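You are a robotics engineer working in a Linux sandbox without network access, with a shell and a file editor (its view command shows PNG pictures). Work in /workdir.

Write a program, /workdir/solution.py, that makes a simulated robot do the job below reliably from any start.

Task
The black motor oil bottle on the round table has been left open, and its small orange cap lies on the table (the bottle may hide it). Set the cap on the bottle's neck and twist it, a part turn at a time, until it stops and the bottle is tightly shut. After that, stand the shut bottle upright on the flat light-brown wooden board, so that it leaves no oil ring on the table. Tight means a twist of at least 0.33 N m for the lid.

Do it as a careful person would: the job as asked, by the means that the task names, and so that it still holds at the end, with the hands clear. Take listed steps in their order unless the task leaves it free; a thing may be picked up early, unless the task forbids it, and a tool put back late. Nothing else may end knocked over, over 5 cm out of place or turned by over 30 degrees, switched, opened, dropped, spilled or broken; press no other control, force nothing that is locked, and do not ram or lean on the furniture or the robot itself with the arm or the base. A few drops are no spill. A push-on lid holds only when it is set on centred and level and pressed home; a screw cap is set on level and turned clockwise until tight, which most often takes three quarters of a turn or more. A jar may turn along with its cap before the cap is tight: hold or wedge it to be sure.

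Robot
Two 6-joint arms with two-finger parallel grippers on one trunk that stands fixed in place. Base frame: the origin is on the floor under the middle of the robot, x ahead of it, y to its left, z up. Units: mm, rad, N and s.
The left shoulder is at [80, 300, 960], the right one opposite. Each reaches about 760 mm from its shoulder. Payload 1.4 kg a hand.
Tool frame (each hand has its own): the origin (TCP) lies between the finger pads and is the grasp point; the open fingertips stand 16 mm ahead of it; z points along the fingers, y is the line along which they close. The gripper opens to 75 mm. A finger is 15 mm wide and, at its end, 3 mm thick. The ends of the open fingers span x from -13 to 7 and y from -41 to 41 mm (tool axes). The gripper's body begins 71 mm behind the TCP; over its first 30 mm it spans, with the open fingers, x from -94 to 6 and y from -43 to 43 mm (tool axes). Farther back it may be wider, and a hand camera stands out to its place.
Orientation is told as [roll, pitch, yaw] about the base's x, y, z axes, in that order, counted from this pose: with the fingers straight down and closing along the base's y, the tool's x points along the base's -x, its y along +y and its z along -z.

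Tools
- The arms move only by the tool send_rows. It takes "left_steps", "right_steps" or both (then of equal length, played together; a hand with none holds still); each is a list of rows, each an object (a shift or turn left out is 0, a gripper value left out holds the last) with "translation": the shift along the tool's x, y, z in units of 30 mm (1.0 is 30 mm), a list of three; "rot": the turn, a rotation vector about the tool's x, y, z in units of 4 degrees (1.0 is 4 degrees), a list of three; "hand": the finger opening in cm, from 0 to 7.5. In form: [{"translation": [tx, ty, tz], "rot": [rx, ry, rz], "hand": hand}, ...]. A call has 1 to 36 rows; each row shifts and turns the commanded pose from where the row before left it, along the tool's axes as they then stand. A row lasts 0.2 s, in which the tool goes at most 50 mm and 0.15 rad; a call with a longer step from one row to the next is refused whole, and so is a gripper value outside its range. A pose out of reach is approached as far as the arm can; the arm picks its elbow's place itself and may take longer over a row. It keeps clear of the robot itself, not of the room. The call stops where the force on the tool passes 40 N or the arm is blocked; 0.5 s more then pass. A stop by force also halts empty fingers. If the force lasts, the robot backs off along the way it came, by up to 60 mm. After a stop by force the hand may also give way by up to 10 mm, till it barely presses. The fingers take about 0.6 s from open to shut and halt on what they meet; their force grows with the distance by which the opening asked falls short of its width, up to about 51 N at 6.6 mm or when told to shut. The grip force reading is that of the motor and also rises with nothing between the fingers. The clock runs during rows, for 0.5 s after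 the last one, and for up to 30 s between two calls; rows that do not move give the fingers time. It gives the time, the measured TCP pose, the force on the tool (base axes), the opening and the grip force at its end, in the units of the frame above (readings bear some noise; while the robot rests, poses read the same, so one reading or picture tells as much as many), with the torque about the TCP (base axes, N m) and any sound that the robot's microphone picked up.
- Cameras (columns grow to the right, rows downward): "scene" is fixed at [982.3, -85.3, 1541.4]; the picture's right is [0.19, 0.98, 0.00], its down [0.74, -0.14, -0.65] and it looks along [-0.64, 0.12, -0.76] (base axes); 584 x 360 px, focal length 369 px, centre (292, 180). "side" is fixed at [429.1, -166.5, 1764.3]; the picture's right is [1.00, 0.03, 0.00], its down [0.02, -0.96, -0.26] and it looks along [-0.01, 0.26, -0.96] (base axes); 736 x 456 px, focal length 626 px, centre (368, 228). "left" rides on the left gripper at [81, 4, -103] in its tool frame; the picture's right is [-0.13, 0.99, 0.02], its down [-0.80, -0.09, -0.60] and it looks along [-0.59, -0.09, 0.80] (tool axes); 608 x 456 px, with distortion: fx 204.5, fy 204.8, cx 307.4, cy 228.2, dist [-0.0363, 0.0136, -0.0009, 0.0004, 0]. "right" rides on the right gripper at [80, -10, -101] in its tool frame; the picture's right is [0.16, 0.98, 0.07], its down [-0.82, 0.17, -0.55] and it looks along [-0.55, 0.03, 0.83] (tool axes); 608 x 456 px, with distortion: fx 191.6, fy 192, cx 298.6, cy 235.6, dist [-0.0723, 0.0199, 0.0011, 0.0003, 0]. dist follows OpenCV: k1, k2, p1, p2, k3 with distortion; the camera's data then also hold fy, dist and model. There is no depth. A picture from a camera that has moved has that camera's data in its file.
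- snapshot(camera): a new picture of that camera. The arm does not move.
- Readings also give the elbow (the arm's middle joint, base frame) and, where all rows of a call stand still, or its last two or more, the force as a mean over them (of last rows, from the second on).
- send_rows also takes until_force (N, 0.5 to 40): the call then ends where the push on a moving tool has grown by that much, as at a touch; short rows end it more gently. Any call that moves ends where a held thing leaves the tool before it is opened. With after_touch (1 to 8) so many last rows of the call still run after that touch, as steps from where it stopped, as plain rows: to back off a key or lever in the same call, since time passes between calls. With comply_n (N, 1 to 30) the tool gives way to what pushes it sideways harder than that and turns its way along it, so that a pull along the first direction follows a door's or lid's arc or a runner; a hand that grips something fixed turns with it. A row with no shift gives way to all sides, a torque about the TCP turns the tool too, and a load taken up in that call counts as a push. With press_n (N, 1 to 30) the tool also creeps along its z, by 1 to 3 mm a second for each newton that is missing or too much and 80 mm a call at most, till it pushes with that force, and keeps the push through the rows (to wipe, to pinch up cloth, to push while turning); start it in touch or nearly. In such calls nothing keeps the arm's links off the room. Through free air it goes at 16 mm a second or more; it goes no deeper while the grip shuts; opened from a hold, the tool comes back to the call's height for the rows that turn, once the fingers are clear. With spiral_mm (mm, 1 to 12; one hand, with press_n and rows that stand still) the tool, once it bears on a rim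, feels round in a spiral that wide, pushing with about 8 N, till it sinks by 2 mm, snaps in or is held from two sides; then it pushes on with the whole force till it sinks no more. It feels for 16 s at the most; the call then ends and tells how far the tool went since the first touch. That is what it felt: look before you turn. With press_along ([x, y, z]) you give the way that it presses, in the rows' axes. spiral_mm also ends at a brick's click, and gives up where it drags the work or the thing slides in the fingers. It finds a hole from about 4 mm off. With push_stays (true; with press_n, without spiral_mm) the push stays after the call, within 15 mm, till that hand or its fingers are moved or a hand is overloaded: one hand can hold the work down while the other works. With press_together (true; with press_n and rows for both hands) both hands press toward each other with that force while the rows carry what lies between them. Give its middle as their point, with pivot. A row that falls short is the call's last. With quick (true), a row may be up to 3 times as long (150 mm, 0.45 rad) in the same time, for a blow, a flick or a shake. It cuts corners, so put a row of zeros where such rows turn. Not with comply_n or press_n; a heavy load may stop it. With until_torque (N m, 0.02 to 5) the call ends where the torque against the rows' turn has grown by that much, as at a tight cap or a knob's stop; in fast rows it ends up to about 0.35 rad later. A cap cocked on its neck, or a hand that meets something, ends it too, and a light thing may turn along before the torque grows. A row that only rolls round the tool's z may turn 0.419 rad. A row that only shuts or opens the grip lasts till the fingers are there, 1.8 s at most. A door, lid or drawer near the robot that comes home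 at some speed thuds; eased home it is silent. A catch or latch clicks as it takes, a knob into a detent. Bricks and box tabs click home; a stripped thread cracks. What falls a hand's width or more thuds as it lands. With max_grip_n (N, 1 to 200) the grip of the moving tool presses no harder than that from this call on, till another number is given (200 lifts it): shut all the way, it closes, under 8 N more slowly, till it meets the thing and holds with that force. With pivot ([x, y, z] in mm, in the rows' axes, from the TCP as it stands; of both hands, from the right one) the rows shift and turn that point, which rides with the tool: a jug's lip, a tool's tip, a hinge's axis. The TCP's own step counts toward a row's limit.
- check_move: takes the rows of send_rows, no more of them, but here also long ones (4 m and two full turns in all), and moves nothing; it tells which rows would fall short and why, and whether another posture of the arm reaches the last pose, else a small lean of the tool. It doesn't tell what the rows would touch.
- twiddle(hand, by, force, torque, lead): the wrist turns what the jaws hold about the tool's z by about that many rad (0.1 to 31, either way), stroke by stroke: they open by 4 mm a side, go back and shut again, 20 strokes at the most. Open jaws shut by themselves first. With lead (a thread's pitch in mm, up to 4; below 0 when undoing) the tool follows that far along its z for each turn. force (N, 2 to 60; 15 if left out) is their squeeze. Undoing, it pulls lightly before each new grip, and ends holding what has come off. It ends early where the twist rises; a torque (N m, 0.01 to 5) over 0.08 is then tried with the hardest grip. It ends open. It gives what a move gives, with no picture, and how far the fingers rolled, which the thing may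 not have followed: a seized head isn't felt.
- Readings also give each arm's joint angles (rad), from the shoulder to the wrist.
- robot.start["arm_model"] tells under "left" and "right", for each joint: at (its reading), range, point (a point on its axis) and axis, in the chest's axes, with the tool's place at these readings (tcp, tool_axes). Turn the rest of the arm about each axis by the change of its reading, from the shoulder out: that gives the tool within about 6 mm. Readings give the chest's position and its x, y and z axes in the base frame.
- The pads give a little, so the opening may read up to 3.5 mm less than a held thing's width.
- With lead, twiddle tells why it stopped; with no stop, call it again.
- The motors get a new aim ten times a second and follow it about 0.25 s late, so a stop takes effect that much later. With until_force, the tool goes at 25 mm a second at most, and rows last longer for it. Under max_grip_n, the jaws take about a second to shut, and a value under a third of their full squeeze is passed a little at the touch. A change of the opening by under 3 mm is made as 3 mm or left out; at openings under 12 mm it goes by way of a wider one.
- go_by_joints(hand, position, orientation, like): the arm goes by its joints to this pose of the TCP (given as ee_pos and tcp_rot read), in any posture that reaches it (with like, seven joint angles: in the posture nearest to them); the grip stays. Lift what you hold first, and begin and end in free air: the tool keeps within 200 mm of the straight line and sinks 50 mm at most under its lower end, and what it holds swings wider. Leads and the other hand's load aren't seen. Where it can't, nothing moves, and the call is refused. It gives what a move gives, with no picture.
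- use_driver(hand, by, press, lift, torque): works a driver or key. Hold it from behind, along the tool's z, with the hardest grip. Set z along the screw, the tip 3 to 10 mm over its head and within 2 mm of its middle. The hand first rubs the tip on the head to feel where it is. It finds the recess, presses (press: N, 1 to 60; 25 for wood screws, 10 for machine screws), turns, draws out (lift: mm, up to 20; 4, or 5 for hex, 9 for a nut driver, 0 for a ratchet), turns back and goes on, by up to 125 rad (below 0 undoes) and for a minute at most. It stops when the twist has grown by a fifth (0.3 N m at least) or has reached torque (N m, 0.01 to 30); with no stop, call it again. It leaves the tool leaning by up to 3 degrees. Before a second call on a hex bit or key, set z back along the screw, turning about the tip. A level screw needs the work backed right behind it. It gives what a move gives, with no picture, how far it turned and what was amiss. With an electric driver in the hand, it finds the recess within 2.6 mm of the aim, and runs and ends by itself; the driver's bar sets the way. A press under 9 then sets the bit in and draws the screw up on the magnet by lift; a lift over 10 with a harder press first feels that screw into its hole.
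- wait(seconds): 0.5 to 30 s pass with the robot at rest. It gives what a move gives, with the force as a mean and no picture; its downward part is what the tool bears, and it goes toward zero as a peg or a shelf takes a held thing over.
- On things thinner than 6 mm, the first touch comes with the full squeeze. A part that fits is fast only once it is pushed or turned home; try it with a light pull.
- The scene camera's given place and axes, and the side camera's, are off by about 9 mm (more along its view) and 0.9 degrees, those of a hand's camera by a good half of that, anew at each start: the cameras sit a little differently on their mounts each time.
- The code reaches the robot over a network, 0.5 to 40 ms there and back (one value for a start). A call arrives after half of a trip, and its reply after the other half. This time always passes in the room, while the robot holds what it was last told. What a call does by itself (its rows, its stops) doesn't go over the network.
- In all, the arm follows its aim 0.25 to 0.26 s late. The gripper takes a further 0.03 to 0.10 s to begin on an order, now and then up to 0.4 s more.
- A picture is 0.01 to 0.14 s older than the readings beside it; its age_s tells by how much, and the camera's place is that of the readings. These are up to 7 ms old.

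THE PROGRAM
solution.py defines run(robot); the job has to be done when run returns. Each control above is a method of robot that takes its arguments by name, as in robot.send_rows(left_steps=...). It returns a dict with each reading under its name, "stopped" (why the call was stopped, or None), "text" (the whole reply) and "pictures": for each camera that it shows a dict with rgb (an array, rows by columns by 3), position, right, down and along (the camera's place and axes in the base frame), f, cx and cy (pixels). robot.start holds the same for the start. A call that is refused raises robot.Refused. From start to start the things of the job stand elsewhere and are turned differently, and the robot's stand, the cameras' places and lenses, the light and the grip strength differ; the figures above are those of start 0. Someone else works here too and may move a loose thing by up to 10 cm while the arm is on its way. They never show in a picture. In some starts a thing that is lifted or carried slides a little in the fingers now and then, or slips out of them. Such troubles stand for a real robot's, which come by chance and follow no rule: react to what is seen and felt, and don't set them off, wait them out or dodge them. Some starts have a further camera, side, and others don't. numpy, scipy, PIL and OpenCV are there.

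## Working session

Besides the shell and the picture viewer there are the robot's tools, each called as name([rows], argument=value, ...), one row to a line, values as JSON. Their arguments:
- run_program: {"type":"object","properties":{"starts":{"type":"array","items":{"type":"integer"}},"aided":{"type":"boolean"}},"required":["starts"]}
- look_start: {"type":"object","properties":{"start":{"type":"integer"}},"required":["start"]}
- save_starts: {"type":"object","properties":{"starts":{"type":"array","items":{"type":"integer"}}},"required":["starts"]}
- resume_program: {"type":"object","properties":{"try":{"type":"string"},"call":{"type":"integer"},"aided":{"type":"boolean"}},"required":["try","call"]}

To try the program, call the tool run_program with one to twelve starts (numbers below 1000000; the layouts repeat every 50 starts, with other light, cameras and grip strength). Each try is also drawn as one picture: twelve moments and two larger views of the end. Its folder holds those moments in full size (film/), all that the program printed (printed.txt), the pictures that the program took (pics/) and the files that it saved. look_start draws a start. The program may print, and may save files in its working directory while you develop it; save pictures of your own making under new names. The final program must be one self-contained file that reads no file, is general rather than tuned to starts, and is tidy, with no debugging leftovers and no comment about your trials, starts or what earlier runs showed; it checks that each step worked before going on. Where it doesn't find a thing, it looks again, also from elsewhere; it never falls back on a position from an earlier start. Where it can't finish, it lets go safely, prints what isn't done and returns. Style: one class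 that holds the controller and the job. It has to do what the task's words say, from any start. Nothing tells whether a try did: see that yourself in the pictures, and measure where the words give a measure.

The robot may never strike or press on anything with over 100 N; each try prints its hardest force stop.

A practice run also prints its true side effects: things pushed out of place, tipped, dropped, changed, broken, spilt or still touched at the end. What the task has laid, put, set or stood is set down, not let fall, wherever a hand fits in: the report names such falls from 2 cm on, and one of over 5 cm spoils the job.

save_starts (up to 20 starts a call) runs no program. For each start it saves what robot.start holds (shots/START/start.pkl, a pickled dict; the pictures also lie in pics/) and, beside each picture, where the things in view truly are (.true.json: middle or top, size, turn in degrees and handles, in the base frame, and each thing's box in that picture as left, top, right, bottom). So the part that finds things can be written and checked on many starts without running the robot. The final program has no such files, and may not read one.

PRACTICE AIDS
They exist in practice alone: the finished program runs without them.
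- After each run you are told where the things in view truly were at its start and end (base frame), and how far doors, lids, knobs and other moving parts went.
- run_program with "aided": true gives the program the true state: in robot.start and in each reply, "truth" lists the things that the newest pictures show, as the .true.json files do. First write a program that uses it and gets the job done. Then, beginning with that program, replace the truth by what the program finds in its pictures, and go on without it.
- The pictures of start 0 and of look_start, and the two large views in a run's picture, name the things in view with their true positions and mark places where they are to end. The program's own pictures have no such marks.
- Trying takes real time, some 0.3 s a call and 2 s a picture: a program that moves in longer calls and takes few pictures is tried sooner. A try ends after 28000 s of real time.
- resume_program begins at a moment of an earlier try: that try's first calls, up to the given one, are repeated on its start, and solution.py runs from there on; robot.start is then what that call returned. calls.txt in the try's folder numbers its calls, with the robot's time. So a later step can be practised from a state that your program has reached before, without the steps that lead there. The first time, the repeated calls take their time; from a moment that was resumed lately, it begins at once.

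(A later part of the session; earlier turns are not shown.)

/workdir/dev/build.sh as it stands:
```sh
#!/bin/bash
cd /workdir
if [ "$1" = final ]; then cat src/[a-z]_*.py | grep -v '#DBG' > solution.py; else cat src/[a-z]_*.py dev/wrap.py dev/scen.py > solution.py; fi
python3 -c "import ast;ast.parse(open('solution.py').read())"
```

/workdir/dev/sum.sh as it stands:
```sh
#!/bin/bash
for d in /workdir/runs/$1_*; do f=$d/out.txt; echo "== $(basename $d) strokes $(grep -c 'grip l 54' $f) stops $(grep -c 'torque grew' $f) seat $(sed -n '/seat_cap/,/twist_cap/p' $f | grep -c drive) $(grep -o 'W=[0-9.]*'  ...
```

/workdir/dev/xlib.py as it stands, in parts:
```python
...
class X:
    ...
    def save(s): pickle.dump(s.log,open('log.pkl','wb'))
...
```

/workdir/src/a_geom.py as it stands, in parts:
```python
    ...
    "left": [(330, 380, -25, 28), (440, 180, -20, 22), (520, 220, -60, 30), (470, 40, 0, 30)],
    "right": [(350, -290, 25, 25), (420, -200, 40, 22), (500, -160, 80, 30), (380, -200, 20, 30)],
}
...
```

```bash
cd /workdir/dev && sed -i 's/"right": \[(350, -290, 25, 25)/"right": [(350, -325, 27, 25)/' ../src/a_geom.py && ./build.sh && cat scen.py | head -40 && cd .. && dev/build.sh final && grep -c DBG solution.py; awk 'length>120' solution.py; wc solution.py; python3 -m pyflakes solution.py 2>&1 | head; sed -n 75,240p src/a_geom.py
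```

```text
_SCEN.update(noside=1)
0
 1332  8455 68998 solution.py
python3.13: No module named pyflakes


def level(angle):
    """The horizontal unit vector at this angle from the base's x."""
    return np.array([np.cos(angle), np.sin(angle), 0.0])


def wrap(angle, period=2 * np.pi):
    return (angle + period / 2) % period - period / 2


def tool_pose(point, heading, tilt):
    """Fingers closing horizontally, and tilted up from straight down toward the heading."""
    return frame(point, heading * UP) @ frame(turn=(0, -tilt, 0)) @ FINGERS_DOWN


def heading_of(direction):
    return np.arctan2(direction[1], direction[0])


def apart(one, other):
    """How far apart two poses are, in mm; a degree counts as 4 mm."""
    change = np.linalg.inv(one) @ other
    return max(np.linalg.norm(change[:3, 3]), 4 * np.linalg.norm(rotvec(change)) / DEG)


def eased(steps):
    """Shares of a way, up to 1, that start and end gently and never grow by more than 1 / steps."""
    share = np.linspace(0, 1, int(1.5 * steps) + 4)[1:]
    return share * share * (3 - 2 * share)


def lines(corners, step):
    """Poses, at most a step apart, on the straight ways from each corner to the next."""
    return [frame((end - start)[:3, 3] * share) @ start @ frame(turn=rotvec(np.linalg.inv(start) @ end) * share)
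            for start, end in zip(corners, corners[1:]) for share in eased(apart(start, end) / step)]


# Kinematics

def arm_model(model, chest):
    """The six moving joints of an arm, with the lengths that its inverse kinematics need."""
    moving = [0, 1, 3, 4, 5, 6]
    at, limits, axis = (np.array(model[key], float)[moving] for key in ("at", "range", "axis"))
    point = np.array(model["point"])[moving] + chest
    axis /= np.linalg.norm(axis, axis=1, keepdims=True)
    tool = frame(np.array(model["tcp"]) + chest, rotvec(np.array(model["tool_axes"]).T))
    wrist = point[4] + axis[4] * ((point[5] - point[4]) @ axis[4])
    fore = point[3] - point[2]
    return dict(at=at, limits=limits, axis=axis, point=point, tool=tool,
                wrist=apply(np.linalg.inv(tool), wrist),
                lengths=[np.linalg.norm(v) for v in (point[2] - point[1], fore, wrist - point[3])],
                crank=at[1] + at[2] - np.arctan2(np.hypot(*fore[:2]), fore[2]),
                signs=np.sign([axis[0, 2], axis[4] @ tool[:3, 0], axis[5] @ tool[:3, 2]]))


def forward(arm, angles):
    """The tool's pose at these joint angles, and the Jacobian of its shift and turn."""
    pose, points, axes = np.eye(4), [], []
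    for point, axis, change in zip(arm["point"], arm["axis"], angles - arm["at"]):
        points.append(apply(pose, point))
        axes.append(pose[:3, :3] @ axis)
        joint = frame(turn=axis * change)
        joint[:3, 3] = point - joint[:3, :3] @ point
        pose = pose @ joint
    pose = pose @ arm["tool"]
    return pose, np.vstack([np.cross(axes, pose[:3, 3] - points).T, np.transpose(axes)])


def inverse(arm, pose, margin=0.0):
    """Elbow-up joint angles for a tool pose, or None if it is not that far inside the arm's range."""
    upper, fore, hand = arm["lengths"]
    base, shoulder = arm["point"][:2]
    wrist = apply(pose, arm["wrist"])
    swing = np.arctan2(wrist[1] - base[1], wrist[0] - base[0])
    out, across, fingers = level(swing), level(swing + np.pi / 2), pose[:3, 2]
    pitch = np.pi - np.arctan2(fingers @ out, -fingers[2])
    reach = (wrist - base) @ out - np.hypot(*(shoulder - base)[:2]) - hand * np.sin(pitch)
    rise = wrist[2] - shoulder[2] - hand * np.cos(pitch)
    cosine = (reach ** 2 + rise ** 2 - upper ** 2 - fore ** 2) / (2 * upper * fore)
    if abs(cosine) > np.cos(0.1 + 2.5 * margin):
        return None
    bend = np.arccos(cosine)
    lift = np.arctan2(reach, rise) - np.arctan2(fore * np.sin(bend), upper + fore * cosine)
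    elbow = bend + arm["crank"]
    hinge = out * np.cos(pitch) - UP * np.sin(pitch)
    roll = np.arctan2(-pose[:3, 1] @ hinge, pose[:3, 0] @ hinge)
    swing, side, roll = arm["signs"] * [swing, -np.arcsin(np.clip(fingers @ across, -1, 1)), roll]
    angles = np.array([swing, lift, elbow, pitch - lift - elbow, np.pi / 2 + side, roll])
    inside = (angles > arm["limits"][:, 0] + margin) & (angles < arm["limits"][:, 1] - margin)
    return angles if inside.all() else None


# Solids

def section(length, width, radius, z, pieces=6):
    """The corners of a horizontal rectangle with rounded corners."""
    arc = np.linspace(0, np.pi / 2, pieces + 1)
    corner = np.c_[length / 2 + radius * (np.cos(arc) - 1), width / 2 + radius * (np.sin(arc) - 1), arc * 0 + z]
    return np.vstack([corner * (sx, sy, 1) for sx in (1, -1) for sy in (1, -1)])


def circle(radius, z, pieces=8):
    return section(2 * radius, 2 * radius, radius, z, pieces)


def solid(*corners, spacing=4.0, cuts=()):
    """A convex solid: its face planes, and points along its edges with the two faces that meet there.

    Edges at the heights in cuts are left out: there the real thing goes on.
    """
    hull = ConvexHull(np.unique(np.vstack(corners).round(6), axis=0))
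    planes, face_of = np.unique(hull.equations.round(4), axis=0, return_inverse=True)
    points, spans, faces = [], [], []
    for one, (triangle, others) in enumerate(zip(hull.simplices, hull.neighbors)):
        for k, other in enumerate(others):
            if one < other and hull.equations[one, :3] @ hull.equations[other, :3] < 0.9999:
                a, b = hull.points[np.delete(triangle, k)]
                if a[2] == b[2] and a[2] in cuts:
                    continue
                count = max(1, round(np.linalg.norm(b - a) / spacing))
                points += [a + (b - a) * (i + 0.5) / count for i in range(count)]
                spans += [(b - a) / count] * count
                faces += [face_of.ravel()[[one, other]]] * count
    return dict(planes=planes, points=np.array(points), spans=np.array(spans), faces=np.array(faces))


def rim(body, eye):
    """Points of a solid's outline as seen from eye, each with its stretch of edge, running one way round."""
    facing = (body["planes"] @ np.append(eye, 1) > 0)[body["faces"]]
    on = facing[:, 0] != facing[:, 1]
    points, spans = body["points"][on], body["spans"][on]
    outward = body["planes"][body["faces"][on], :3].sum(axis=1)
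    return points, spans * np.sign(np.sum(np.cross(spans, points - eye) * outward, axis=1))[:, None]


def hides(body, eye, points, grow=0.0):
    """Which points the solid, grown by so much, hides from eye."""
    normals, offsets = body["planes"][:, :3], body["planes"][:, 3] - grow
    slope = (points - eye) @ normals.T
    crossing = -(normals @ eye + offsets) / np.where(slope == 0, 1e-9, slope)
    enter = np.where(slope < 0, crossing, 0).max(axis=1, initial=0)
    return enter < np.where(slope >= 0, crossing, 1).min(axis=1, initial=1)


def gap(body, points):
    """How far each point lies outside the solid (too little near its corners)."""
    return (points @ body["planes"][:, :3].T + body["planes"][:, 3]).max(axis=1)


# Pictures

def project(lens, points):
    """Pixels of points given in the camera's axes; those outside the lens's field land far off the picture."""
    (fx, fy, cx, cy), (k1, k2, p1, p2, k3) = lens
    depth = np.maximum(points[..., 2], 1.0)
    x, y = points[..., 0] / depth, points[..., 1] / depth
    r2 = np.minimum(x * x + y * y, 5.0)
    gain = 1 + r2 * (k1 + r2 * (k2 + r2 * k3))
    return np.stack([fx * (x * gain + 2 * p1 * x * y + p2 * (r2 + 2 * x * x)) + cx - 0.5,
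                     fy * (y * gain + 2 * p2 * x * y + p1 * (r2 + 2 * y * y)) + cy - 0.5], axis=-1)


def sample(image, pixels):
    """The image's values at a two-dimensional array of pixels."""
    return cv2.remap(image, pixels.astype(np.float32), None, cv2.INTER_LINEAR, borderMode=cv2.BORDER_REPLICATE)
```

```bash
cd /workdir && echo "" > dev/scen.py && dev/build.sh && tail -3 solution.py
```

```text
    sys.stdout = keep
    return None if out else J
```

run_program(starts=[201050,212102,223109,234112,245136,256119])

```text
start 201050: the simulator could not run this start; take another

start 212102: the simulator could not run this start; take another

start 223109: the simulator could not run this start; take another

start 234112: the simulator could not run this start; take another

start 245136: the simulator could not run this start; take another

start 256119: the simulator could not run this start; take another
```

```bash
cd /workdir; df -h . /tmp | cat; du -sh runs; ls runs | tail -3; free -g; ps aux --sort=-%cpu | head -5 | cut -c1-150
```

```text
Filesystem      Size  Used Avail Use% Mounted on
/dev/vda        252G  7.1G   75G   9% /
/dev/vda        252G  7.1G   75G   9% /
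5.3G	runs
029_start73412
029_start84519
029_start95623
               total        used        free      shared  buff/cache   available
Mem:               3           0           3           0           0           3
Swap:              0           0           0
USER       PID %CPU %MEM    VSZ   RSS TTY      STAT START   TIME COMMAND
root      3475  0.4  0.0      0     0 ?        I    13:57   1:04 [kdamond.0]
root         1  0.3  0.3  65976 14144 ?        S<Ll 12:09   1:12 /process_api --firecracker-init --addr 0.0.0.0:2024 --max-ws-buffer-size 32768 --bloc
root        43  0.0  0.0      0     0 ?        SN   12:09   0:05 [khugepaged]
```

run_program(starts=[3050,3102])

```text
start 3050: the program ran to its end; ended at 418 s after 197 calls; force stops 0; side effects: none; picture: runs/031_start3050/film.png
truly, at the start (base frame, mm): motor oil bottle middle [493.0, -6.0, 840.0], turned -46.0 degrees; teak step middle [593.0, -83.0, 741.0], turned 47.0 degrees; rag bundle middle [673.0, 320.0, 812.0]; rag box middle [691.0, 274.0, 795.0], turned -83.0 degrees; lid middle [588.0, 87.0, 740.0], turned -95.0 degrees; trash bag roll middle [702.0, 224.0, 809.0], turned -83.0 degrees; chuck key middle [765.0, -101.0, 737.0], turned 157.0 degrees; service leaflet middle [802.0, -203.0, 729.0], its own corners [[724.0, -110.0, 729.0], [688.0, -245.0, 729.0], [881.0, -297.0, 729.0], [917.0, -162.0, 729.0]], 100% lying open; red caulk gun rod middle [735.0, 45.0, 759.0], slid to -0.0 (shut 0.0, open 160.0)
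truly, at the end (base frame, mm): motor oil bottle middle [586.0, -80.0, 865.0], turned 47.0 degrees; teak step middle [593.0, -83.0, 741.0], turned 47.0 degrees; lid middle [586.0, -80.0, 969.0], turned -14.0 degrees; rag bundle middle [673.0, 320.0, 812.0]
truly, parts that move: red caulk gun rod slides from 0 (shut) to 160 (open) mm: -0 at the start, -0 to -0 on the way, 0 at the end; red caulk gun trigger turns from 0 (shut) to 24 (open) degrees: -0 at the start, -0 to -0 on the way, -0 at the end

start 3102: the program ran to its end; ended at 366 s after 173 calls; force stops 0; side effects: none; picture: runs/031_start3102/film.png
truly, at the start (base frame, mm): motor oil bottle middle [549.0, 144.0, 849.0], turned -13.0 degrees; teak step middle [604.0, -86.0, 750.0], turned 40.0 degrees; lid middle [637.0, 96.0, 748.0], turned -6.0 degrees; rag bundle middle [732.0, 304.0, 821.0]; rag box middle [744.0, 257.0, 804.0], turned -90.0 degrees; trash bag roll middle [749.0, 205.0, 818.0], turned -90.0 degrees; service leaflet middle [797.0, -231.0, 738.0], its own corners [[731.0, -128.0, 738.0], [679.0, -258.0, 738.0], [864.0, -333.0, 738.0], [916.0, -203.0, 738.0]], 100% lying open; chuck key middle [772.0, -124.0, 745.0], turned 150.0 degrees
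truly, at the end (base frame, mm): motor oil bottle middle [602.0, -86.0, 874.0], turned 40.0 degrees; teak step middle [604.0, -86.0, 750.0], turned 40.0 degrees; lid middle [602.0, -86.0, 978.0], turned 62.0 degrees
truly, parts that move: red caulk gun rod slides from 0 (shut) to 160 (open) mm: -0 at the start, -0 to -0 on the way, -0 at the end; red caulk gun trigger turns from 0 (shut) to 24 (open) degrees: -0 at the start, -0 to -0 on the way, -0 at the end
```

```bash
cd /workdir && dev/sum.sh 031; grep -h choose_spot runs/031_*/out.txt
```

```text
== 031_start3050 strokes 9 stops 2 seat 14 W=5.4
Trouble: the left arm stopped in row 10 (left hand): the held thing left the tool; the commanded pose is now the measured one.
The bottle is tightly shut and stands on the board.
END 418.2 cpu 58
== 031_start3102 strokes 9 stops 2 seat 12 W=5.5
The bottle is tightly shut and stands on the board.
END 365.5 cpu 40
 21 choose_spot 0 [490 -10 731] 30
 48 choose_spot 0 [490 -10 732] 30
 74 choose_spot 0 [488 -11 731] 29
 82 choose_spot 0 [490 -12 730] 28
 21 choose_spot 0 [500  20 738] 30
 47 choose_spot 0 [500  25 738] 30
 55 choose_spot 0 [502  24 738] 30
```

run_program(starts=[3109,3112,3136,3119])

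```text
start 3109: the program ran to its end; ended at 396 s after 186 calls; force stops 0; side effects: none; picture: runs/032_start3109/film.png
truly, at the start (base frame, mm): motor oil bottle middle [551.0, 73.0, 843.0], turned 95.0 degrees; teak step middle [632.0, -42.0, 744.0], turned 46.0 degrees; lid middle [647.0, 127.0, 742.0], turned -43.0 degrees; rag bundle middle [718.0, 361.0, 815.0]; rag box middle [734.0, 315.0, 795.0], turned -84.0 degrees; trash bag roll middle [744.0, 267.0, 808.0], turned -83.0 degrees
truly, at the end (base frame, mm): motor oil bottle middle [631.0, -44.0, 868.0], turned 46.0 degrees; teak step middle [632.0, -42.0, 744.0], turned 46.0 degrees; lid middle [631.0, -44.0, 972.0], turned 38.0 degrees; rag bundle middle [718.0, 361.0, 815.0]
truly, parts that move: red caulk gun rod slides from 0 (shut) to 160 (open) mm: -0 at the start, -0 to 0.4 on the way, 0.4 at the end; red caulk gun trigger turns from 0 (shut) to 24 (open) degrees: -0 at the start, -0 to -0 on the way, -0 at the end

start 3112: the program ran to its end; ended at 408 s after 186 calls; force stops 0; side effects: none; picture: runs/032_start3112/film.png
truly, at the start (base frame, mm): motor oil bottle middle [552.0, 146.0, 846.0], turned -34.0 degrees; teak step middle [580.0, -77.0, 747.0], turned -55.0 degrees; lid middle [628.0, 82.0, 746.0], turned -4.0 degrees; rag bundle middle [736.0, 308.0, 818.0]; rag box middle [746.0, 260.0, 795.0], turned -88.0 degrees; trash bag roll middle [752.0, 214.0, 807.0], turned -88.0 degrees
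truly, at the end (base frame, mm): motor oil bottle middle [576.0, -79.0, 871.0], turned -36.0 degrees; teak step middle [580.0, -77.0, 747.0], turned -55.0 degrees; lid middle [576.0, -79.0, 975.0], turned 1.0 degrees
truly, parts that move: red caulk gun rod slides from 0 (shut) to 160 (open) mm: -0 at the start, -0 to -0 on the way, 0 at the end; red caulk gun trigger turns from 0 (shut) to 24 (open) degrees: -0 at the start, -0 to -0 on the way, -0 at the end

start 3136: the program ran to its end; ended at 365 s after 171 calls; force stops 0; side effects: none; picture: runs/032_start3136/film.png
truly, at the start (base frame, mm): motor oil bottle middle [501.0, 52.0, 847.0], turned -51.0 degrees; teak step middle [582.0, -86.0, 748.0], turned 41.0 degrees; rag bundle middle [707.0, 307.0, 819.0]; lid middle [593.0, 83.0, 746.0], turned -90.0 degrees; rag box middle [716.0, 259.0, 796.0], turned -89.0 degrees; trash bag roll middle [722.0, 213.0, 808.0], turned -89.0 degrees; service leaflet middle [778.0, -227.0, 736.0], its own corners [[709.0, -126.0, 736.0], [659.0, -257.0, 736.0], [846.0, -328.0, 736.0], [896.0, -197.0, 736.0]], 100% lying open; chuck key middle [751.0, -121.0, 743.0], turned 151.0 degrees; red caulk gun trigger middle [771.0, -86.0, 765.0], turned to -0.0 degrees (shut 0.0, open 24.0)
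truly, at the end (base frame, mm): motor oil bottle middle [580.0, -86.0, 872.0], turned 42.0 degrees; teak step middle [582.0, -86.0, 748.0], turned 41.0 degrees; lid middle [580.0, -86.0, 976.0], turned -11.0 degrees; rag bundle middle [707.0, 307.0, 819.0]
truly, parts that move: red caulk gun trigger turns from 0 (shut) to 24 (open) degrees: -0 at the start, -0 to -0 on the way, -0 at the end; red caulk gun rod slides from 0 (shut) to 160 (open) mm: -0 at the start, -0 to -0 on the way, 0 at the end

start 3119: the program ran to its end; ended at 393 s after 177 calls; force stops 0; side effects: none; picture: runs/032_start3119/film.png
truly, at the start (base frame, mm): motor oil bottle middle [481.0, 28.0, 833.0], turned 26.0 degrees; teak step middle [558.0, -112.0, 734.0], turned 119.0 degrees; rag bundle middle [748.0, 254.0, 804.0]; lid middle [620.0, 42.0, 732.0], turned -29.0 degrees; rag box middle [753.0, 206.0, 779.0], turned -92.0 degrees; trash bag roll middle [756.0, 161.0, 791.0], turned -92.0 degrees; chuck key middle [768.0, -176.0, 729.0], turned 148.0 degrees; service leaflet middle [790.0, -283.0, 722.0], its own corners [[726.0, -178.0, 722.0], [670.0, -306.0, 722.0], [853.0, -387.0, 722.0], [909.0, -259.0, 721.0]], 100% lying open; red caulk gun trigger middle [789.0, -140.0, 751.0], turned to -0.0 degrees (shut 0.0, open 24.0)
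truly, at the end (base frame, mm): motor oil bottle middle [557.0, -115.0, 858.0], turned -40.0 degrees; teak step middle [558.0, -112.0, 734.0], turned 119.0 degrees; lid middle [557.0, -115.0, 962.0], turned -27.0 degrees
truly, parts that move: red caulk gun trigger turns from 0 (shut) to 24 (open) degrees: -0 at the start, -0 to -0 on the way, -0 at the end; red caulk gun rod slides from 0 (shut) to 160 (open) mm: -0 at the start, -0 to -0 on the way, -0 at the end
```

```bash
cd /workdir && dev/sum.sh 032; grep -h -A1 -E "^ *[0-9]+ drive l.*mouth.* -1[3-9]\.[0-9]\]" runs/03[12]_*/out.txt | grep "follow le cap" | awk '{print $5}' | sort -n | head -8 | tr '\n' ' '; dev/build.sh final; echo; grep -n -i -E "dbg|_SCEN|open\(|pickle|truth|start [0-9]" solution.py; awk 'length>120' solution.py; tail -5 solution.py; python3 - <<'E'
import ast,re
s=open('/workdir/solution.py').read(); t=ast.parse(s)
names=[n.name for n in ast.walk(t) if isinstance(n,ast.FunctionDef)]+[x.id for n in t.body if isinstance(n,ast.Assign) for x in ast.walk(n.targets[0]) if isinstance(x,ast.Name)]
print('unused:',[n for n in names if len(re.findall(r'\b'+n+r'\b',s))<2])
E
```

```text
== 032_start3109 strokes 9 stops 2 seat 14 W=5.8
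Trouble: the right arm stopped in row 11 (right hand): the held thing left the tool; the commanded pose is now the measured one.
The bottle is tightly shut and stands on the board.
END 396.1 cpu 57
== 032_start3112 strokes 9 stops 2 seat 14 W=5.9
The bottle is tightly shut and stands on the board.
END 408.0 cpu 49
== 032_start3119 strokes 9 stops 2 seat 12 W=6.3
The bottle is tightly shut and stands on the board.
END 392.5 cpu 48
== 032_start3136 strokes 9 stops 2 seat 14 W=5.6
The bottle is tightly shut and stands on the board.
END 365.5 cpu 44
0.82 0.92 0.93 0.95 0.96 
        print("Not done:", ", ".join(self.undone() or ["make sure of the result"]))


def run(robot):
    Job(robot).work()
unused: ['run', '__init__']
```

run_program(starts=[40,41,42,43,44,45,46,47,48,49])

```text
start 40: the program ran to its end; ended at 365 s after 173 calls; force stops 0; side effects: none; picture: runs/033_start40/film.png
truly, at the start (base frame, mm): motor oil bottle middle [483.0, 148.0, 834.0], turned -39.0 degrees; teak step middle [579.0, -19.0, 735.0], turned 45.0 degrees; lid middle [593.0, 164.0, 734.0], turned -66.0 degrees; rag bundle middle [677.0, 382.0, 806.0]; trash bag roll middle [697.0, 290.0, 793.0], turned -85.0 degrees; rag box middle [688.0, 335.0, 781.0], turned -85.0 degrees; red caulk gun rod middle [724.0, 104.0, 753.0], slid to -0.0 (shut 0.0, open 160.0); service leaflet middle [784.0, -146.0, 723.0], its own corners [[709.0, -50.0, 723.0], [668.0, -184.0, 723.0], [859.0, -242.0, 723.0], [900.0, -108.0, 723.0]], 100% lying open
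truly, at the end (base frame, mm): motor oil bottle middle [574.0, -19.0, 859.0], turned 46.0 degrees; teak step middle [579.0, -19.0, 735.0], turned 45.0 degrees; lid middle [574.0, -19.0, 963.0], turned 10.0 degrees; rag bundle middle [677.0, 382.0, 806.0]; trash bag roll middle [697.0, 290.0, 793.0], turned -85.0 degrees; rag box middle [688.0, 335.0, 781.0], turned -85.0 degrees
truly, parts that move: red caulk gun rod slides from 0 (shut) to 160 (open) mm: -0 at the start, -0 to -0 on the way, -0 at the end; red caulk gun trigger turns from 0 (shut) to 24 (open) degrees: -0 at the start, -0 to -0 on the way, -0 at the end
The bottle is tightly shut and stands on the board.

start 41: the program ran to its end; ended at 333 s after 161 calls; force stops 0; side effects: none; picture: runs/033_start41/film.png
truly, at the start (base frame, mm): motor oil bottle middle [450.0, 115.0, 850.0], turned 49.0 degrees; teak step middle [583.0, -56.0, 751.0], turned 48.0 degrees; rag bundle middle [661.0, 348.0, 821.0]; lid middle [580.0, 132.0, 749.0], turned -1.0 degrees; rag box middle [678.0, 302.0, 804.0], turned -83.0 degrees; trash bag roll middle [689.0, 252.0, 817.0], turned -82.0 degrees; red caulk gun rod middle [724.0, 73.0, 768.0], slid to -0.0 (shut 0.0, open 160.0); service leaflet middle [794.0, -175.0, 738.0], its own corners [[714.0, -82.0, 739.0], [679.0, -217.0, 739.0], [873.0, -267.0, 738.0], [908.0, -132.0, 738.0]], 100% lying open; chuck key middle [755.0, -73.0, 746.0], turned 158.0 degrees
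truly, at the end (base frame, mm): motor oil bottle middle [582.0, -56.0, 875.0], turned 48.0 degrees; teak step middle [583.0, -56.0, 751.0], turned 48.0 degrees; lid middle [582.0, -56.0, 979.0], turned 85.0 degrees; rag bundle middle [661.0, 348.0, 821.0]; rag box middle [678.0, 302.0, 804.0], turned -83.0 degrees; trash bag roll middle [689.0, 252.0, 817.0], turned -82.0 degrees
truly, parts that move: red caulk gun rod slides from 0 (shut) to 160 (open) mm: -0 at the start, -0 to -0 on the way, -0 at the end; red caulk gun trigger turns from 0 (shut) to 24 (open) degrees: -0 at the start, -0 to -0 on the way, -0 at the end
The bottle is tightly shut and stands on the board.

start 42: the program ran to its end; ended at 326 s after 156 calls; force stops 0; side effects: none; picture: runs/033_start42/film.png
truly, at the start (base frame, mm): motor oil bottle middle [472.0, 178.0, 835.0], turned -127.0 degrees; teak step middle [587.0, 54.0, 736.0], turned 52.0 degrees; lid middle [568.0, 240.0, 735.0], turned -93.0 degrees; trash bag roll middle [670.0, 371.0, 800.0], turned -78.0 degrees; rag bundle middle [636.0, 463.0, 807.0]; rag box middle [656.0, 418.0, 787.0], turned -78.0 degrees; red caulk gun rod middle [718.0, 193.0, 754.0], slid to -0.0 (shut 0.0, open 160.0)
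truly, at the end (base frame, mm): motor oil bottle middle [583.0, 53.0, 860.0], turned -128.0 degrees; teak step middle [587.0, 54.0, 736.0], turned 52.0 degrees; rag bundle middle [636.0, 463.0, 807.0]; trash bag roll middle [670.0, 371.0, 800.0], turned -78.0 degrees; lid middle [583.0, 53.0, 964.0], turned -18.0 degrees; rag box middle [656.0, 418.0, 787.0], turned -78.0 degrees
truly, parts that move: red caulk gun rod slides from 0 (shut) to 160 (open) mm: -0 at the start, -0 to -0 on the way, -0 at the end; red caulk gun trigger turns from 0 (shut) to 24 (open) degrees: -0 at the start, -0 to -0 on the way, -0 at the end
The bottle is tightly shut and stands on the board.

start 43: the program ran to its end; ended at 397 s after 188 calls; force stops 0; side effects: none; picture: runs/033_start43/film.png
truly, at the start (base frame, mm): motor oil bottle middle [385.0, 90.0, 841.0], turned -107.0 degrees; teak step middle [516.0, -39.0, 742.0], turned 49.0 degrees; rag bundle middle [587.0, 368.0, 812.0]; trash bag roll middle [613.0, 277.0, 801.0], turned -81.0 degrees; rag box middle [602.0, 322.0, 789.0], turned -81.0 degrees; lid middle [515.0, 146.0, 740.0], turned -27.0 degrees; red caulk gun rod middle [653.0, 94.0, 759.0], slid to -0.0 (shut 0.0, open 160.0); service leaflet middle [729.0, -152.0, 729.0], its own corners [[647.0, -61.0, 729.0], [616.0, -197.0, 729.0], [810.0, -243.0, 729.0], [842.0, -106.0, 729.0]], 100% lying open; chuck key middle [688.0, -51.0, 737.0], turned 159.0 degrees; red caulk gun trigger middle [703.0, -13.0, 759.0], turned to -0.0 degrees (shut 0.0, open 24.0)
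truly, at the end (base frame, mm): motor oil bottle middle [515.0, -41.0, 866.0], turned -132.0 degrees; teak step middle [516.0, -39.0, 742.0], turned 49.0 degrees; lid middle [515.0, -41.0, 970.0], turned 58.0 degrees; rag bundle middle [587.0, 368.0, 812.0]; rag box middle [602.0, 322.0, 789.0], turned -81.0 degrees; trash bag roll middle [613.0, 277.0, 801.0], turned -81.0 degrees
truly, parts that move: red caulk gun rod slides from 0 (shut) to 160 (open) mm: -0 at the start, -0 to -0 on the way, -0 at the end; red caulk gun trigger turns from 0 (shut) to 24 (open) degrees: -0 at the start, -0 to -0 on the way, -0 at the end
Trouble: the right arm stopped in row 10 (right hand): the held thing left the tool; the commanded pose is now the measured one.
The bottle is tightly shut and stands on the board.

start 44: the program ran to its end; ended at 358 s after 167 calls; force stops 0; side effects: none; picture: runs/033_start44/film.png
truly, at the start (base frame, mm): motor oil bottle middle [477.0, 151.0, 843.0], turned -140.0 degrees; teak step middle [616.0, 33.0, 744.0], turned 51.0 degrees; lid middle [599.0, 204.0, 743.0], turned -78.0 degrees; rag bundle middle [668.0, 442.0, 815.0]; trash bag roll middle [700.0, 352.0, 806.0], turned -78.0 degrees; rag box middle [686.0, 397.0, 793.0], turned -79.0 degrees; red caulk gun rod middle [747.0, 172.0, 762.0], slid to -0.0 (shut 0.0, open 160.0)
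truly, at the end (base frame, mm): motor oil bottle middle [615.0, 33.0, 868.0], turned -129.0 degrees; teak step middle [616.0, 33.0, 744.0], turned 51.0 degrees; rag bundle middle [668.0, 442.0, 815.0]; trash bag roll middle [700.0, 352.0, 806.0], turned -78.0 degrees; rag box middle [686.0, 397.0, 793.0], turned -79.0 degrees; lid middle [615.0, 33.0, 972.0], turned -3.0 degrees
truly, parts that move: red caulk gun rod slides from 0 (shut) to 160 (open) mm: -0 at the start, -0 to -0 on the way, -0 at the end; red caulk gun trigger turns from 0 (shut) to 24 (open) degrees: -0 at the start, -0 to -0 on the way, -0 at the end
Trouble: the bottle is not seen at the left hand.
The bottle is tightly shut and stands on the board.

start 45: the program ran to its end; ended at 458 s after 215 calls; force stops 0; side effects: none; picture: runs/033_start45/film.png
truly, at the start (base frame, mm): motor oil bottle middle [436.0, 91.0, 834.0], turned 55.0 degrees; teak step middle [546.0, -82.0, 735.0], turned 41.0 degrees; rag bundle middle [666.0, 310.0, 806.0]; rag box middle [679.0, 263.0, 789.0], turned -89.0 degrees; trash bag roll middle [685.0, 212.0, 803.0], turned -89.0 degrees; lid middle [576.0, 85.0, 734.0], turned -33.0 degrees; service leaflet middle [742.0, -223.0, 723.0], its own corners [[673.0, -122.0, 723.0], [623.0, -253.0, 723.0], [810.0, -324.0, 723.0], [860.0, -193.0, 723.0]], 100% lying open; chuck key middle [715.0, -117.0, 731.0], turned 151.0 degrees; red caulk gun trigger middle [735.0, -82.0, 753.0], turned to -0.0 degrees (shut 0.0, open 24.0); red caulk gun rod middle [699.0, 30.0, 753.0], slid to -0.0 (shut 0.0, open 160.0)
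truly, at the end (base frame, mm): motor oil bottle middle [545.0, -83.0, 859.0], turned 41.0 degrees; teak step middle [546.0, -82.0, 735.0], turned 41.0 degrees; lid middle [545.0, -83.0, 963.0], turned 47.0 degrees; rag bundle middle [666.0, 310.0, 806.0]; rag box middle [679.0, 263.0, 789.0], turned -89.0 degrees
truly, parts that move: red caulk gun trigger turns from 0 (shut) to 24 (open) degrees: -0 at the start, -0 to -0 on the way, -0 at the end; red caulk gun rod slides from 0 (shut) to 160 (open) mm: -0 at the start, -0 to 0.4 on the way, 0.4 at the end
Trouble: the right arm stopped in row 3 (right hand): the held thing left the tool; the commanded pose is now the measured one.
Trouble: the right arm stopped in row 10 (right hand): the held thing left the tool; the commanded pose is now the measured one.
The bottle is tightly shut and stands on the board.

start 46: the program ran to its end; ended at 331 s after 156 calls; force stops 0; side effects: none; picture: runs/033_start46/film.png
truly, at the start (base frame, mm): motor oil bottle middle [453.0, 90.0, 838.0], turned 67.0 degrees; teak step middle [577.0, -1.0, 739.0], turned 48.0 degrees; lid middle [578.0, 173.0, 737.0], turned -48.0 degrees; rag bundle middle [651.0, 405.0, 809.0]; trash bag roll middle [677.0, 314.0, 798.0], turned -81.0 degrees; rag box middle [666.0, 359.0, 786.0], turned -82.0 degrees; red caulk gun rod middle [715.0, 131.0, 756.0], slid to -0.0 (shut 0.0, open 160.0)
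truly, at the end (base frame, mm): motor oil bottle middle [575.0, -2.0, 863.0], turned 48.0 degrees; teak step middle [577.0, -1.0, 739.0], turned 48.0 degrees; rag bundle middle [651.0, 405.0, 809.0]; lid middle [575.0, -2.0, 967.0], turned 31.0 degrees; trash bag roll middle [677.0, 314.0, 798.0], turned -81.0 degrees; rag box middle [666.0, 359.0, 786.0], turned -82.0 degrees
truly, parts that move: red caulk gun rod slides from 0 (shut) to 160 (open) mm: -0 at the start, -0 to -0 on the way, 0 at the end; red caulk gun trigger turns from 0 (shut) to 24 (open) degrees: -0 at the start, -0 to -0 on the way, -0 at the end
The bottle is tightly shut and stands on the board.

start 47: the program ran to its end; ended at 397 s after 191 calls; force stops 0; side effects: none; picture: runs/033_start47/film.png
truly, at the start (base frame, mm): motor oil bottle middle [446.0, 119.0, 845.0], turned 101.0 degrees; teak step middle [566.0, -80.0, 746.0], turned 45.0 degrees; rag bundle middle [660.0, 321.0, 817.0]; rag box middle [674.0, 274.0, 797.0], turned -85.0 degrees; trash bag roll middle [684.0, 226.0, 811.0], turned -84.0 degrees; lid middle [576.0, 83.0, 745.0], turned -43.0 degrees; service leaflet middle [772.0, -206.0, 734.0], its own corners [[696.0, -110.0, 734.0], [656.0, -244.0, 734.0], [848.0, -302.0, 734.0], [888.0, -168.0, 734.0]], 100% lying open; chuck key middle [737.0, -103.0, 742.0], turned 155.0 degrees; red caulk gun rod middle [712.0, 44.0, 764.0], slid to -0.0 (shut 0.0, open 160.0); red caulk gun trigger middle [755.0, -66.0, 764.0], turned to -0.0 degrees (shut 0.0, open 24.0)
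truly, at the end (base frame, mm): motor oil bottle middle [564.0, -83.0, 870.0], turned 46.0 degrees; teak step middle [566.0, -80.0, 746.0], turned 45.0 degrees; lid middle [564.0, -83.0, 974.0], turned 43.0 degrees; rag bundle middle [660.0, 321.0, 817.0]; rag box middle [674.0, 274.0, 797.0], turned -85.0 degrees; trash bag roll middle [684.0, 226.0, 811.0], turned -84.0 degrees
truly, parts that move: red caulk gun rod slides from 0 (shut) to 160 (open) mm: -0 at the start, -0 to 2.1 on the way, 2.1 at the end; red caulk gun trigger turns from 0 (shut) to 24 (open) degrees: -0 at the start, -0 to -0 on the way, -0 at the end
Trouble: the right arm stopped in row 3 (right hand): the held thing left the tool; the commanded pose is now the measured one.
The bottle is tightly shut and stands on the board.

start 48: the program ran to its end; ended at 385 s after 175 calls; force stops 0; side effects: none; picture: runs/033_start48/film.png
truly, at the start (base frame, mm): motor oil bottle middle [503.0, 72.0, 838.0], turned 108.0 degrees; teak step middle [581.0, -77.0, 739.0], turned -131.0 degrees; rag bundle middle [754.0, 286.0, 810.0]; lid middle [647.0, 69.0, 738.0], turned -36.0 degrees; rag box middle [761.0, 238.0, 785.0], turned -90.0 degrees; trash bag roll middle [766.0, 193.0, 797.0], turned -89.0 degrees; chuck key middle [791.0, -143.0, 735.0], turned 150.0 degrees
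truly, at the end (base frame, mm): motor oil bottle middle [576.0, -77.0, 863.0], turned -132.0 degrees; teak step middle [581.0, -77.0, 739.0], turned -131.0 degrees; lid middle [576.0, -77.0, 967.0], turned 53.0 degrees
truly, parts that move: red caulk gun rod slides from 0 (shut) to 160 (open) mm: -0 at the start, -0 to -0 on the way, 0 at the end; red caulk gun trigger turns from 0 (shut) to 24 (open) degrees: -0 at the start, -0 to -0 on the way, -0 at the end
The bottle is tightly shut and stands on the board.

start 49: the program ran to its end; ended at 366 s after 171 calls; force stops 0; side effects: none; picture: runs/033_start49/film.png
truly, at the start (base frame, mm): motor oil bottle middle [474.0, -21.0, 836.0], turned 144.0 degrees; teak step middle [582.0, -120.0, 737.0], turned 45.0 degrees; rag bundle middle [679.0, 280.0, 808.0]; rag box middle [693.0, 233.0, 787.0], turned -85.0 degrees; lid middle [576.0, 63.0, 736.0], turned 13.0 degrees; trash bag roll middle [702.0, 186.0, 800.0], turned -85.0 degrees; chuck key middle [753.0, -144.0, 733.0], turned 155.0 degrees; service leaflet middle [787.0, -248.0, 725.0], its own corners [[712.0, -152.0, 725.0], [671.0, -285.0, 725.0], [863.0, -344.0, 725.0], [904.0, -210.0, 725.0]], 100% lying open; red caulk gun trigger middle [771.0, -108.0, 755.0], turned to -0.0 degrees (shut 0.0, open 24.0)
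truly, at the end (base frame, mm): motor oil bottle middle [583.0, -122.0, 861.0], turned -136.0 degrees; teak step middle [582.0, -120.0, 737.0], turned 45.0 degrees; lid middle [583.0, -122.0, 966.0], turned 96.0 degrees; rag bundle middle [679.0, 280.0, 808.0]
truly, parts that move: red caulk gun trigger turns from 0 (shut) to 24 (open) degrees: -0 at the start, -0 to -0 on the way, -0 at the end; red caulk gun rod slides from 0 (shut) to 160 (open) mm: -0 at the start, -0 to -0 on the way, -0 at the end
The bottle is tightly shut and stands on the board.
```

```bash
cd /workdir && head -c 900 runs/033_start49/calls.txt; echo; for s in 40 41 42 43 44 45 46 47 48 49; do echo "$s strokes $(grep -c until_torque runs/033_start$s/calls.txt) torque-stops $(grep -c -i 'torque grew' runs/033_start$s/calls.txt)"; done; grep -n until_torque runs/033_start49/calls.txt | cut -c1-250
```

```text
1 3.4 s send_rows
2 6.5 s send_rows
3 7.6 s send_rows
4 8.7 s send_rows
5 8.7 s snapshot
6 8.8 s snapshot
7 8.8 s snapshot
8 8.8 s snapshot
9 13.2 s send_rows
10 16.2 s send_rows
11 16.2 s snapshot
12 16.2 s snapshot
13 35.2 s send_rows
14 38.4 s send_rows
15 38.4 s snapshot
16 41.3 s send_rows
17 41.3 s snapshot
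18 43.1 s send_rows
19 43.2 s snapshot
20 47.0 s send_rows
21 48.1 s send_rows
22 49.4 s send_rows
23 51.9 s send_rows
24 51.9 s snapshot
25 51.9 s snapshot
26 52.0 s snapshot
27 53.6 s send_rows
28 59.4 s send_rows
29 59.4 s snapshot
30 59.4 s snapshot
31 59.5 s snapshot
32 62.4 s send_rows
33 64.1 s send_rows
34 65.3 s send_rows
35 66.2 s send_rows
36 69.8 s send_rows
37 69.9 s snapshot
38 78.6 s send_rows
39 82.9 s send_rows
40 87.7 s send_rows
41 87.7 s snapshot
42 90.8 s send_rows
43 90.8 s snapshot
44 92.6 s send_rows
45 92.6 s snapshot
46 96.3 s send_rows
47 97.5 s send_r
40 strokes 0 torque-stops 0
41 strokes 0 torque-stops 0
42 strokes 0 torque-stops 0
43 strokes 0 torque-stops 0
44 strokes 0 torque-stops 0
45 strokes 0 torque-stops 0
46 strokes 0 torque-stops 0
47 strokes 0 torque-stops 0
48 strokes 0 torque-stops 0
49 strokes 0 torque-stops 0
```

View /workdir/runs/033_start49/film.png

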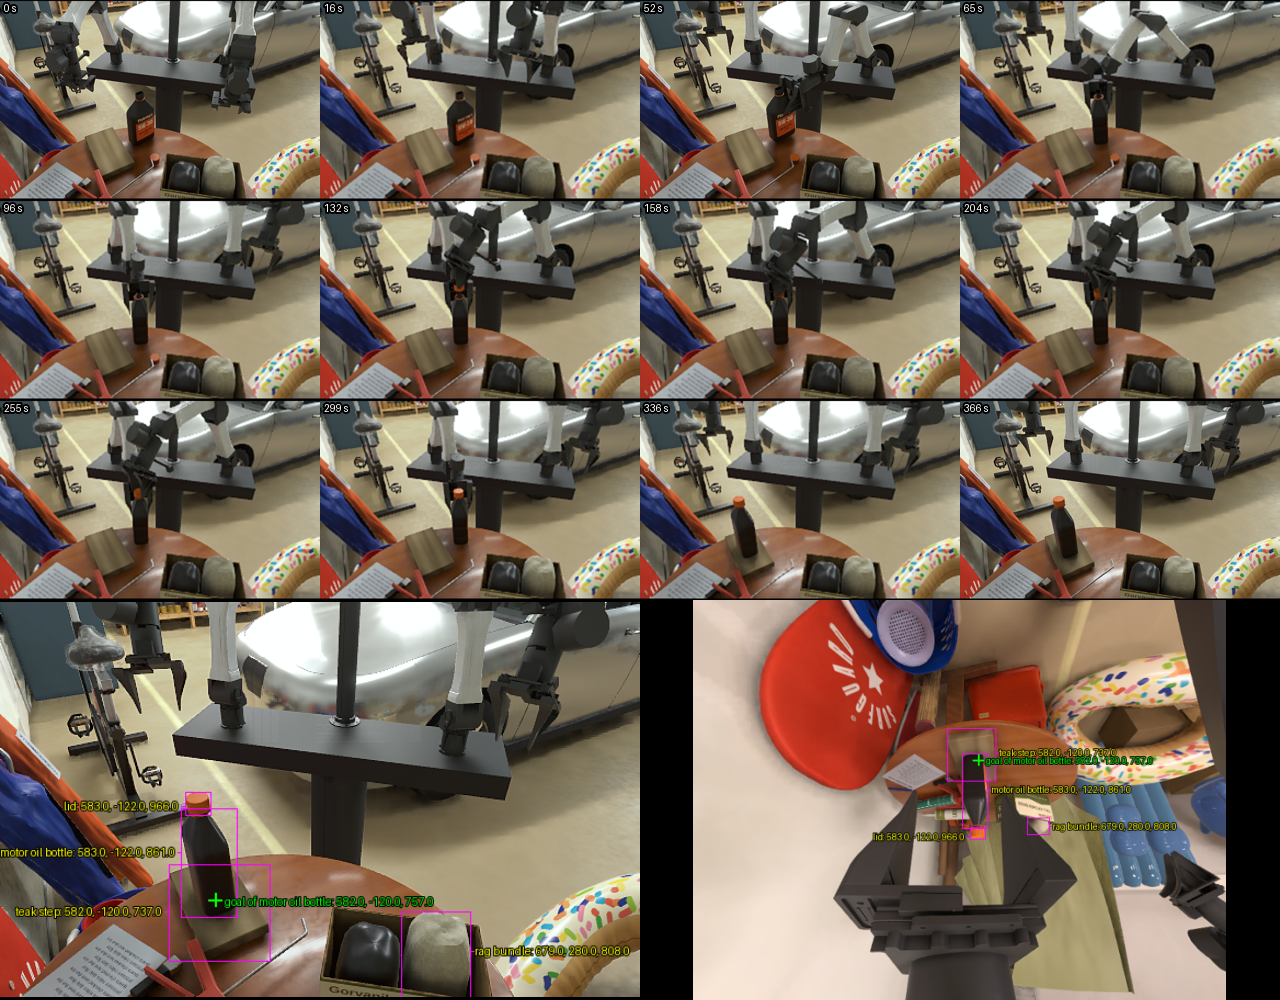

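```bash
cd /workdir && cp solution.py /tmp/final_solution.py && md5sum solution.py runs/033_start49/solution.py; for s in 40 41 42 43 44 45 46 47 48 49; do echo "$s: $(grep wait runs/033_start$s/calls.txt | awk '{print $1}' | tr '\n' ' ')"; done; sed -n 118,142p runs/033_start49/calls.txt | tr '\n' ';'; echo; ls runs/033_start44/pics | grep png | tr '\n' ' '; sed -n 25,60p runs/033_start44/calls.txt | tr '\n' ';'
```

```text
530b2f1a0dcab86ff28f0976f4e2e5ed  solution.py
530b2f1a0dcab86ff28f0976f4e2e5ed  runs/033_start49/solution.py
40: 123 134 
41: 111 122 
42: 106 117 
43: 27 138 149 
44: 117 128 
45: 28 55 165 176 
46: 106 117 
47: 28 141 152 
48: 125 136 
49: 121 132 
118 256.9 s send_rows;119 257.9 s send_rows;120 261.8 s send_rows;121 263.3 s wait;122 264.1 s go_by_joints;123 264.8 s go_by_joints;124 265.7 s send_rows;125 266.8 s send_rows;126 269.0 s send_rows;127 269.0 s snapshot;128 277.1 s send_rows;129 279.0 s send_rows;130 279.9 s send_rows;131 281.0 s send_rows;132 282.5 s wait;133 283.2 s go_by_joints;134 283.9 s go_by_joints;135 284.9 s send_rows;136 286.0 s send_rows;137 289.1 s send_rows;138 289.2 s snapshot;139 291.6 s send_rows;140 299.0 s send_rows;141 299.0 s snapshot;142 300.5 s send_rows;
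000_left.png 000_right.png 000_scene.png 000_side.png 006_left.png 007_right.png 008_side.png 009_scene.png 013_left.png 014_right.png 018_right.png 021_right.png 023_right.png 030_left.png 031_side.png 032_scene.png 035_left.png 036_side.png 037_scene.png 044_left.png 046_left.png 053_left.png 055_left.png 058_left.png 067_left.png 074_left.png 084_left.png 094_left.png 104_left.png 109_left.png 110_right.png 111_side.png 112_scene.png 113_left.png 114_right.png 118_left.png 127_left.png 136_left.png 149_left.png 161_left.png 164_scene.png 167_left.png 168_side.png 169_scene.png 173_left.png 174_left.png 175_side.png 176_scene.png 182_right.png 186_left.png 187_right.png 188_side.png 189_scene.png 192_left.png 193_right.png 25 55.8 s snapshot;26 55.8 s snapshot;27 57.6 s send_rows;28 60.1 s send_rows;29 60.1 s snapshot;30 60.2 s snapshot;31 60.3 s snapshot;32 63.2 s send_rows;33 64.9 s send_rows;34 66.1 s send_rows;35 71.9 s send_rows;36 71.9 s snapshot;37 74.0 s send_rows;38 74.1 s snapshot;39 76.7 s send_rows;40 78.6 s send_rows;41 83.2 s send_rows;42 89.2 s send_rows;43 89.3 s snapshot;44 93.1 s send_rows;45 93.1 s snapshot;46 98.6 s send_rows;47 98.7 s snapshot;48 101.3 s send_rows;49 103.3 s send_rows;50 105.7 s send_rows;51 108.2 s send_rows;52 111.8 s send_rows;53 116.0 s send_rows;54 116.0 s snapshot;55 117.1 s send_rows;56 120.8 s send_rows;57 121.8 s send_rows;58 122.9 s send_rows;59 124.2 s send_rows;60 124.2 s snapshot;
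```

View /workdir/runs/033_start47/film.png

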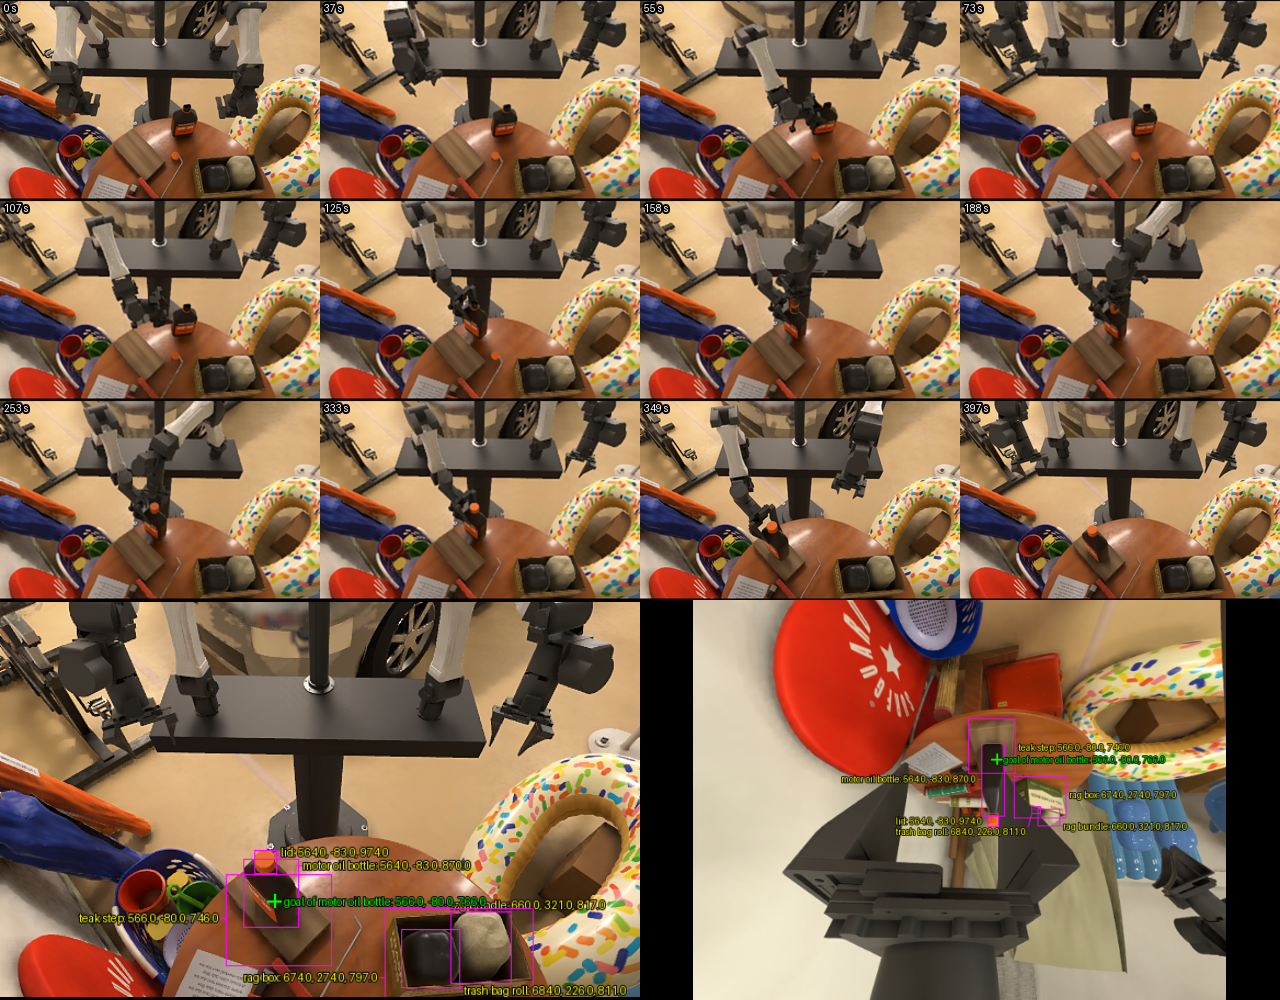

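```bash
cd /workdir && cat > solution.py <<'E'
def run(robot):
    s = robot.start
    print(s["stopped"], s["left_moment"], s["right_moment"], s["left_gripper_width"])
E
python3 -c "
from PIL import Image
d='runs/033_start44/pics/'
W=Image.new('RGB',(608*2,456))
for k,f in enumerate(['094_left','104_left']):
    W.paste(Image.open(d+f+'.png').convert('RGB').crop((155,30,459,258)).resize((608,456),Image.BICUBIC),(608*k,0))
W.save('/tmp/m2.png')"
```

```text
(no output)
```

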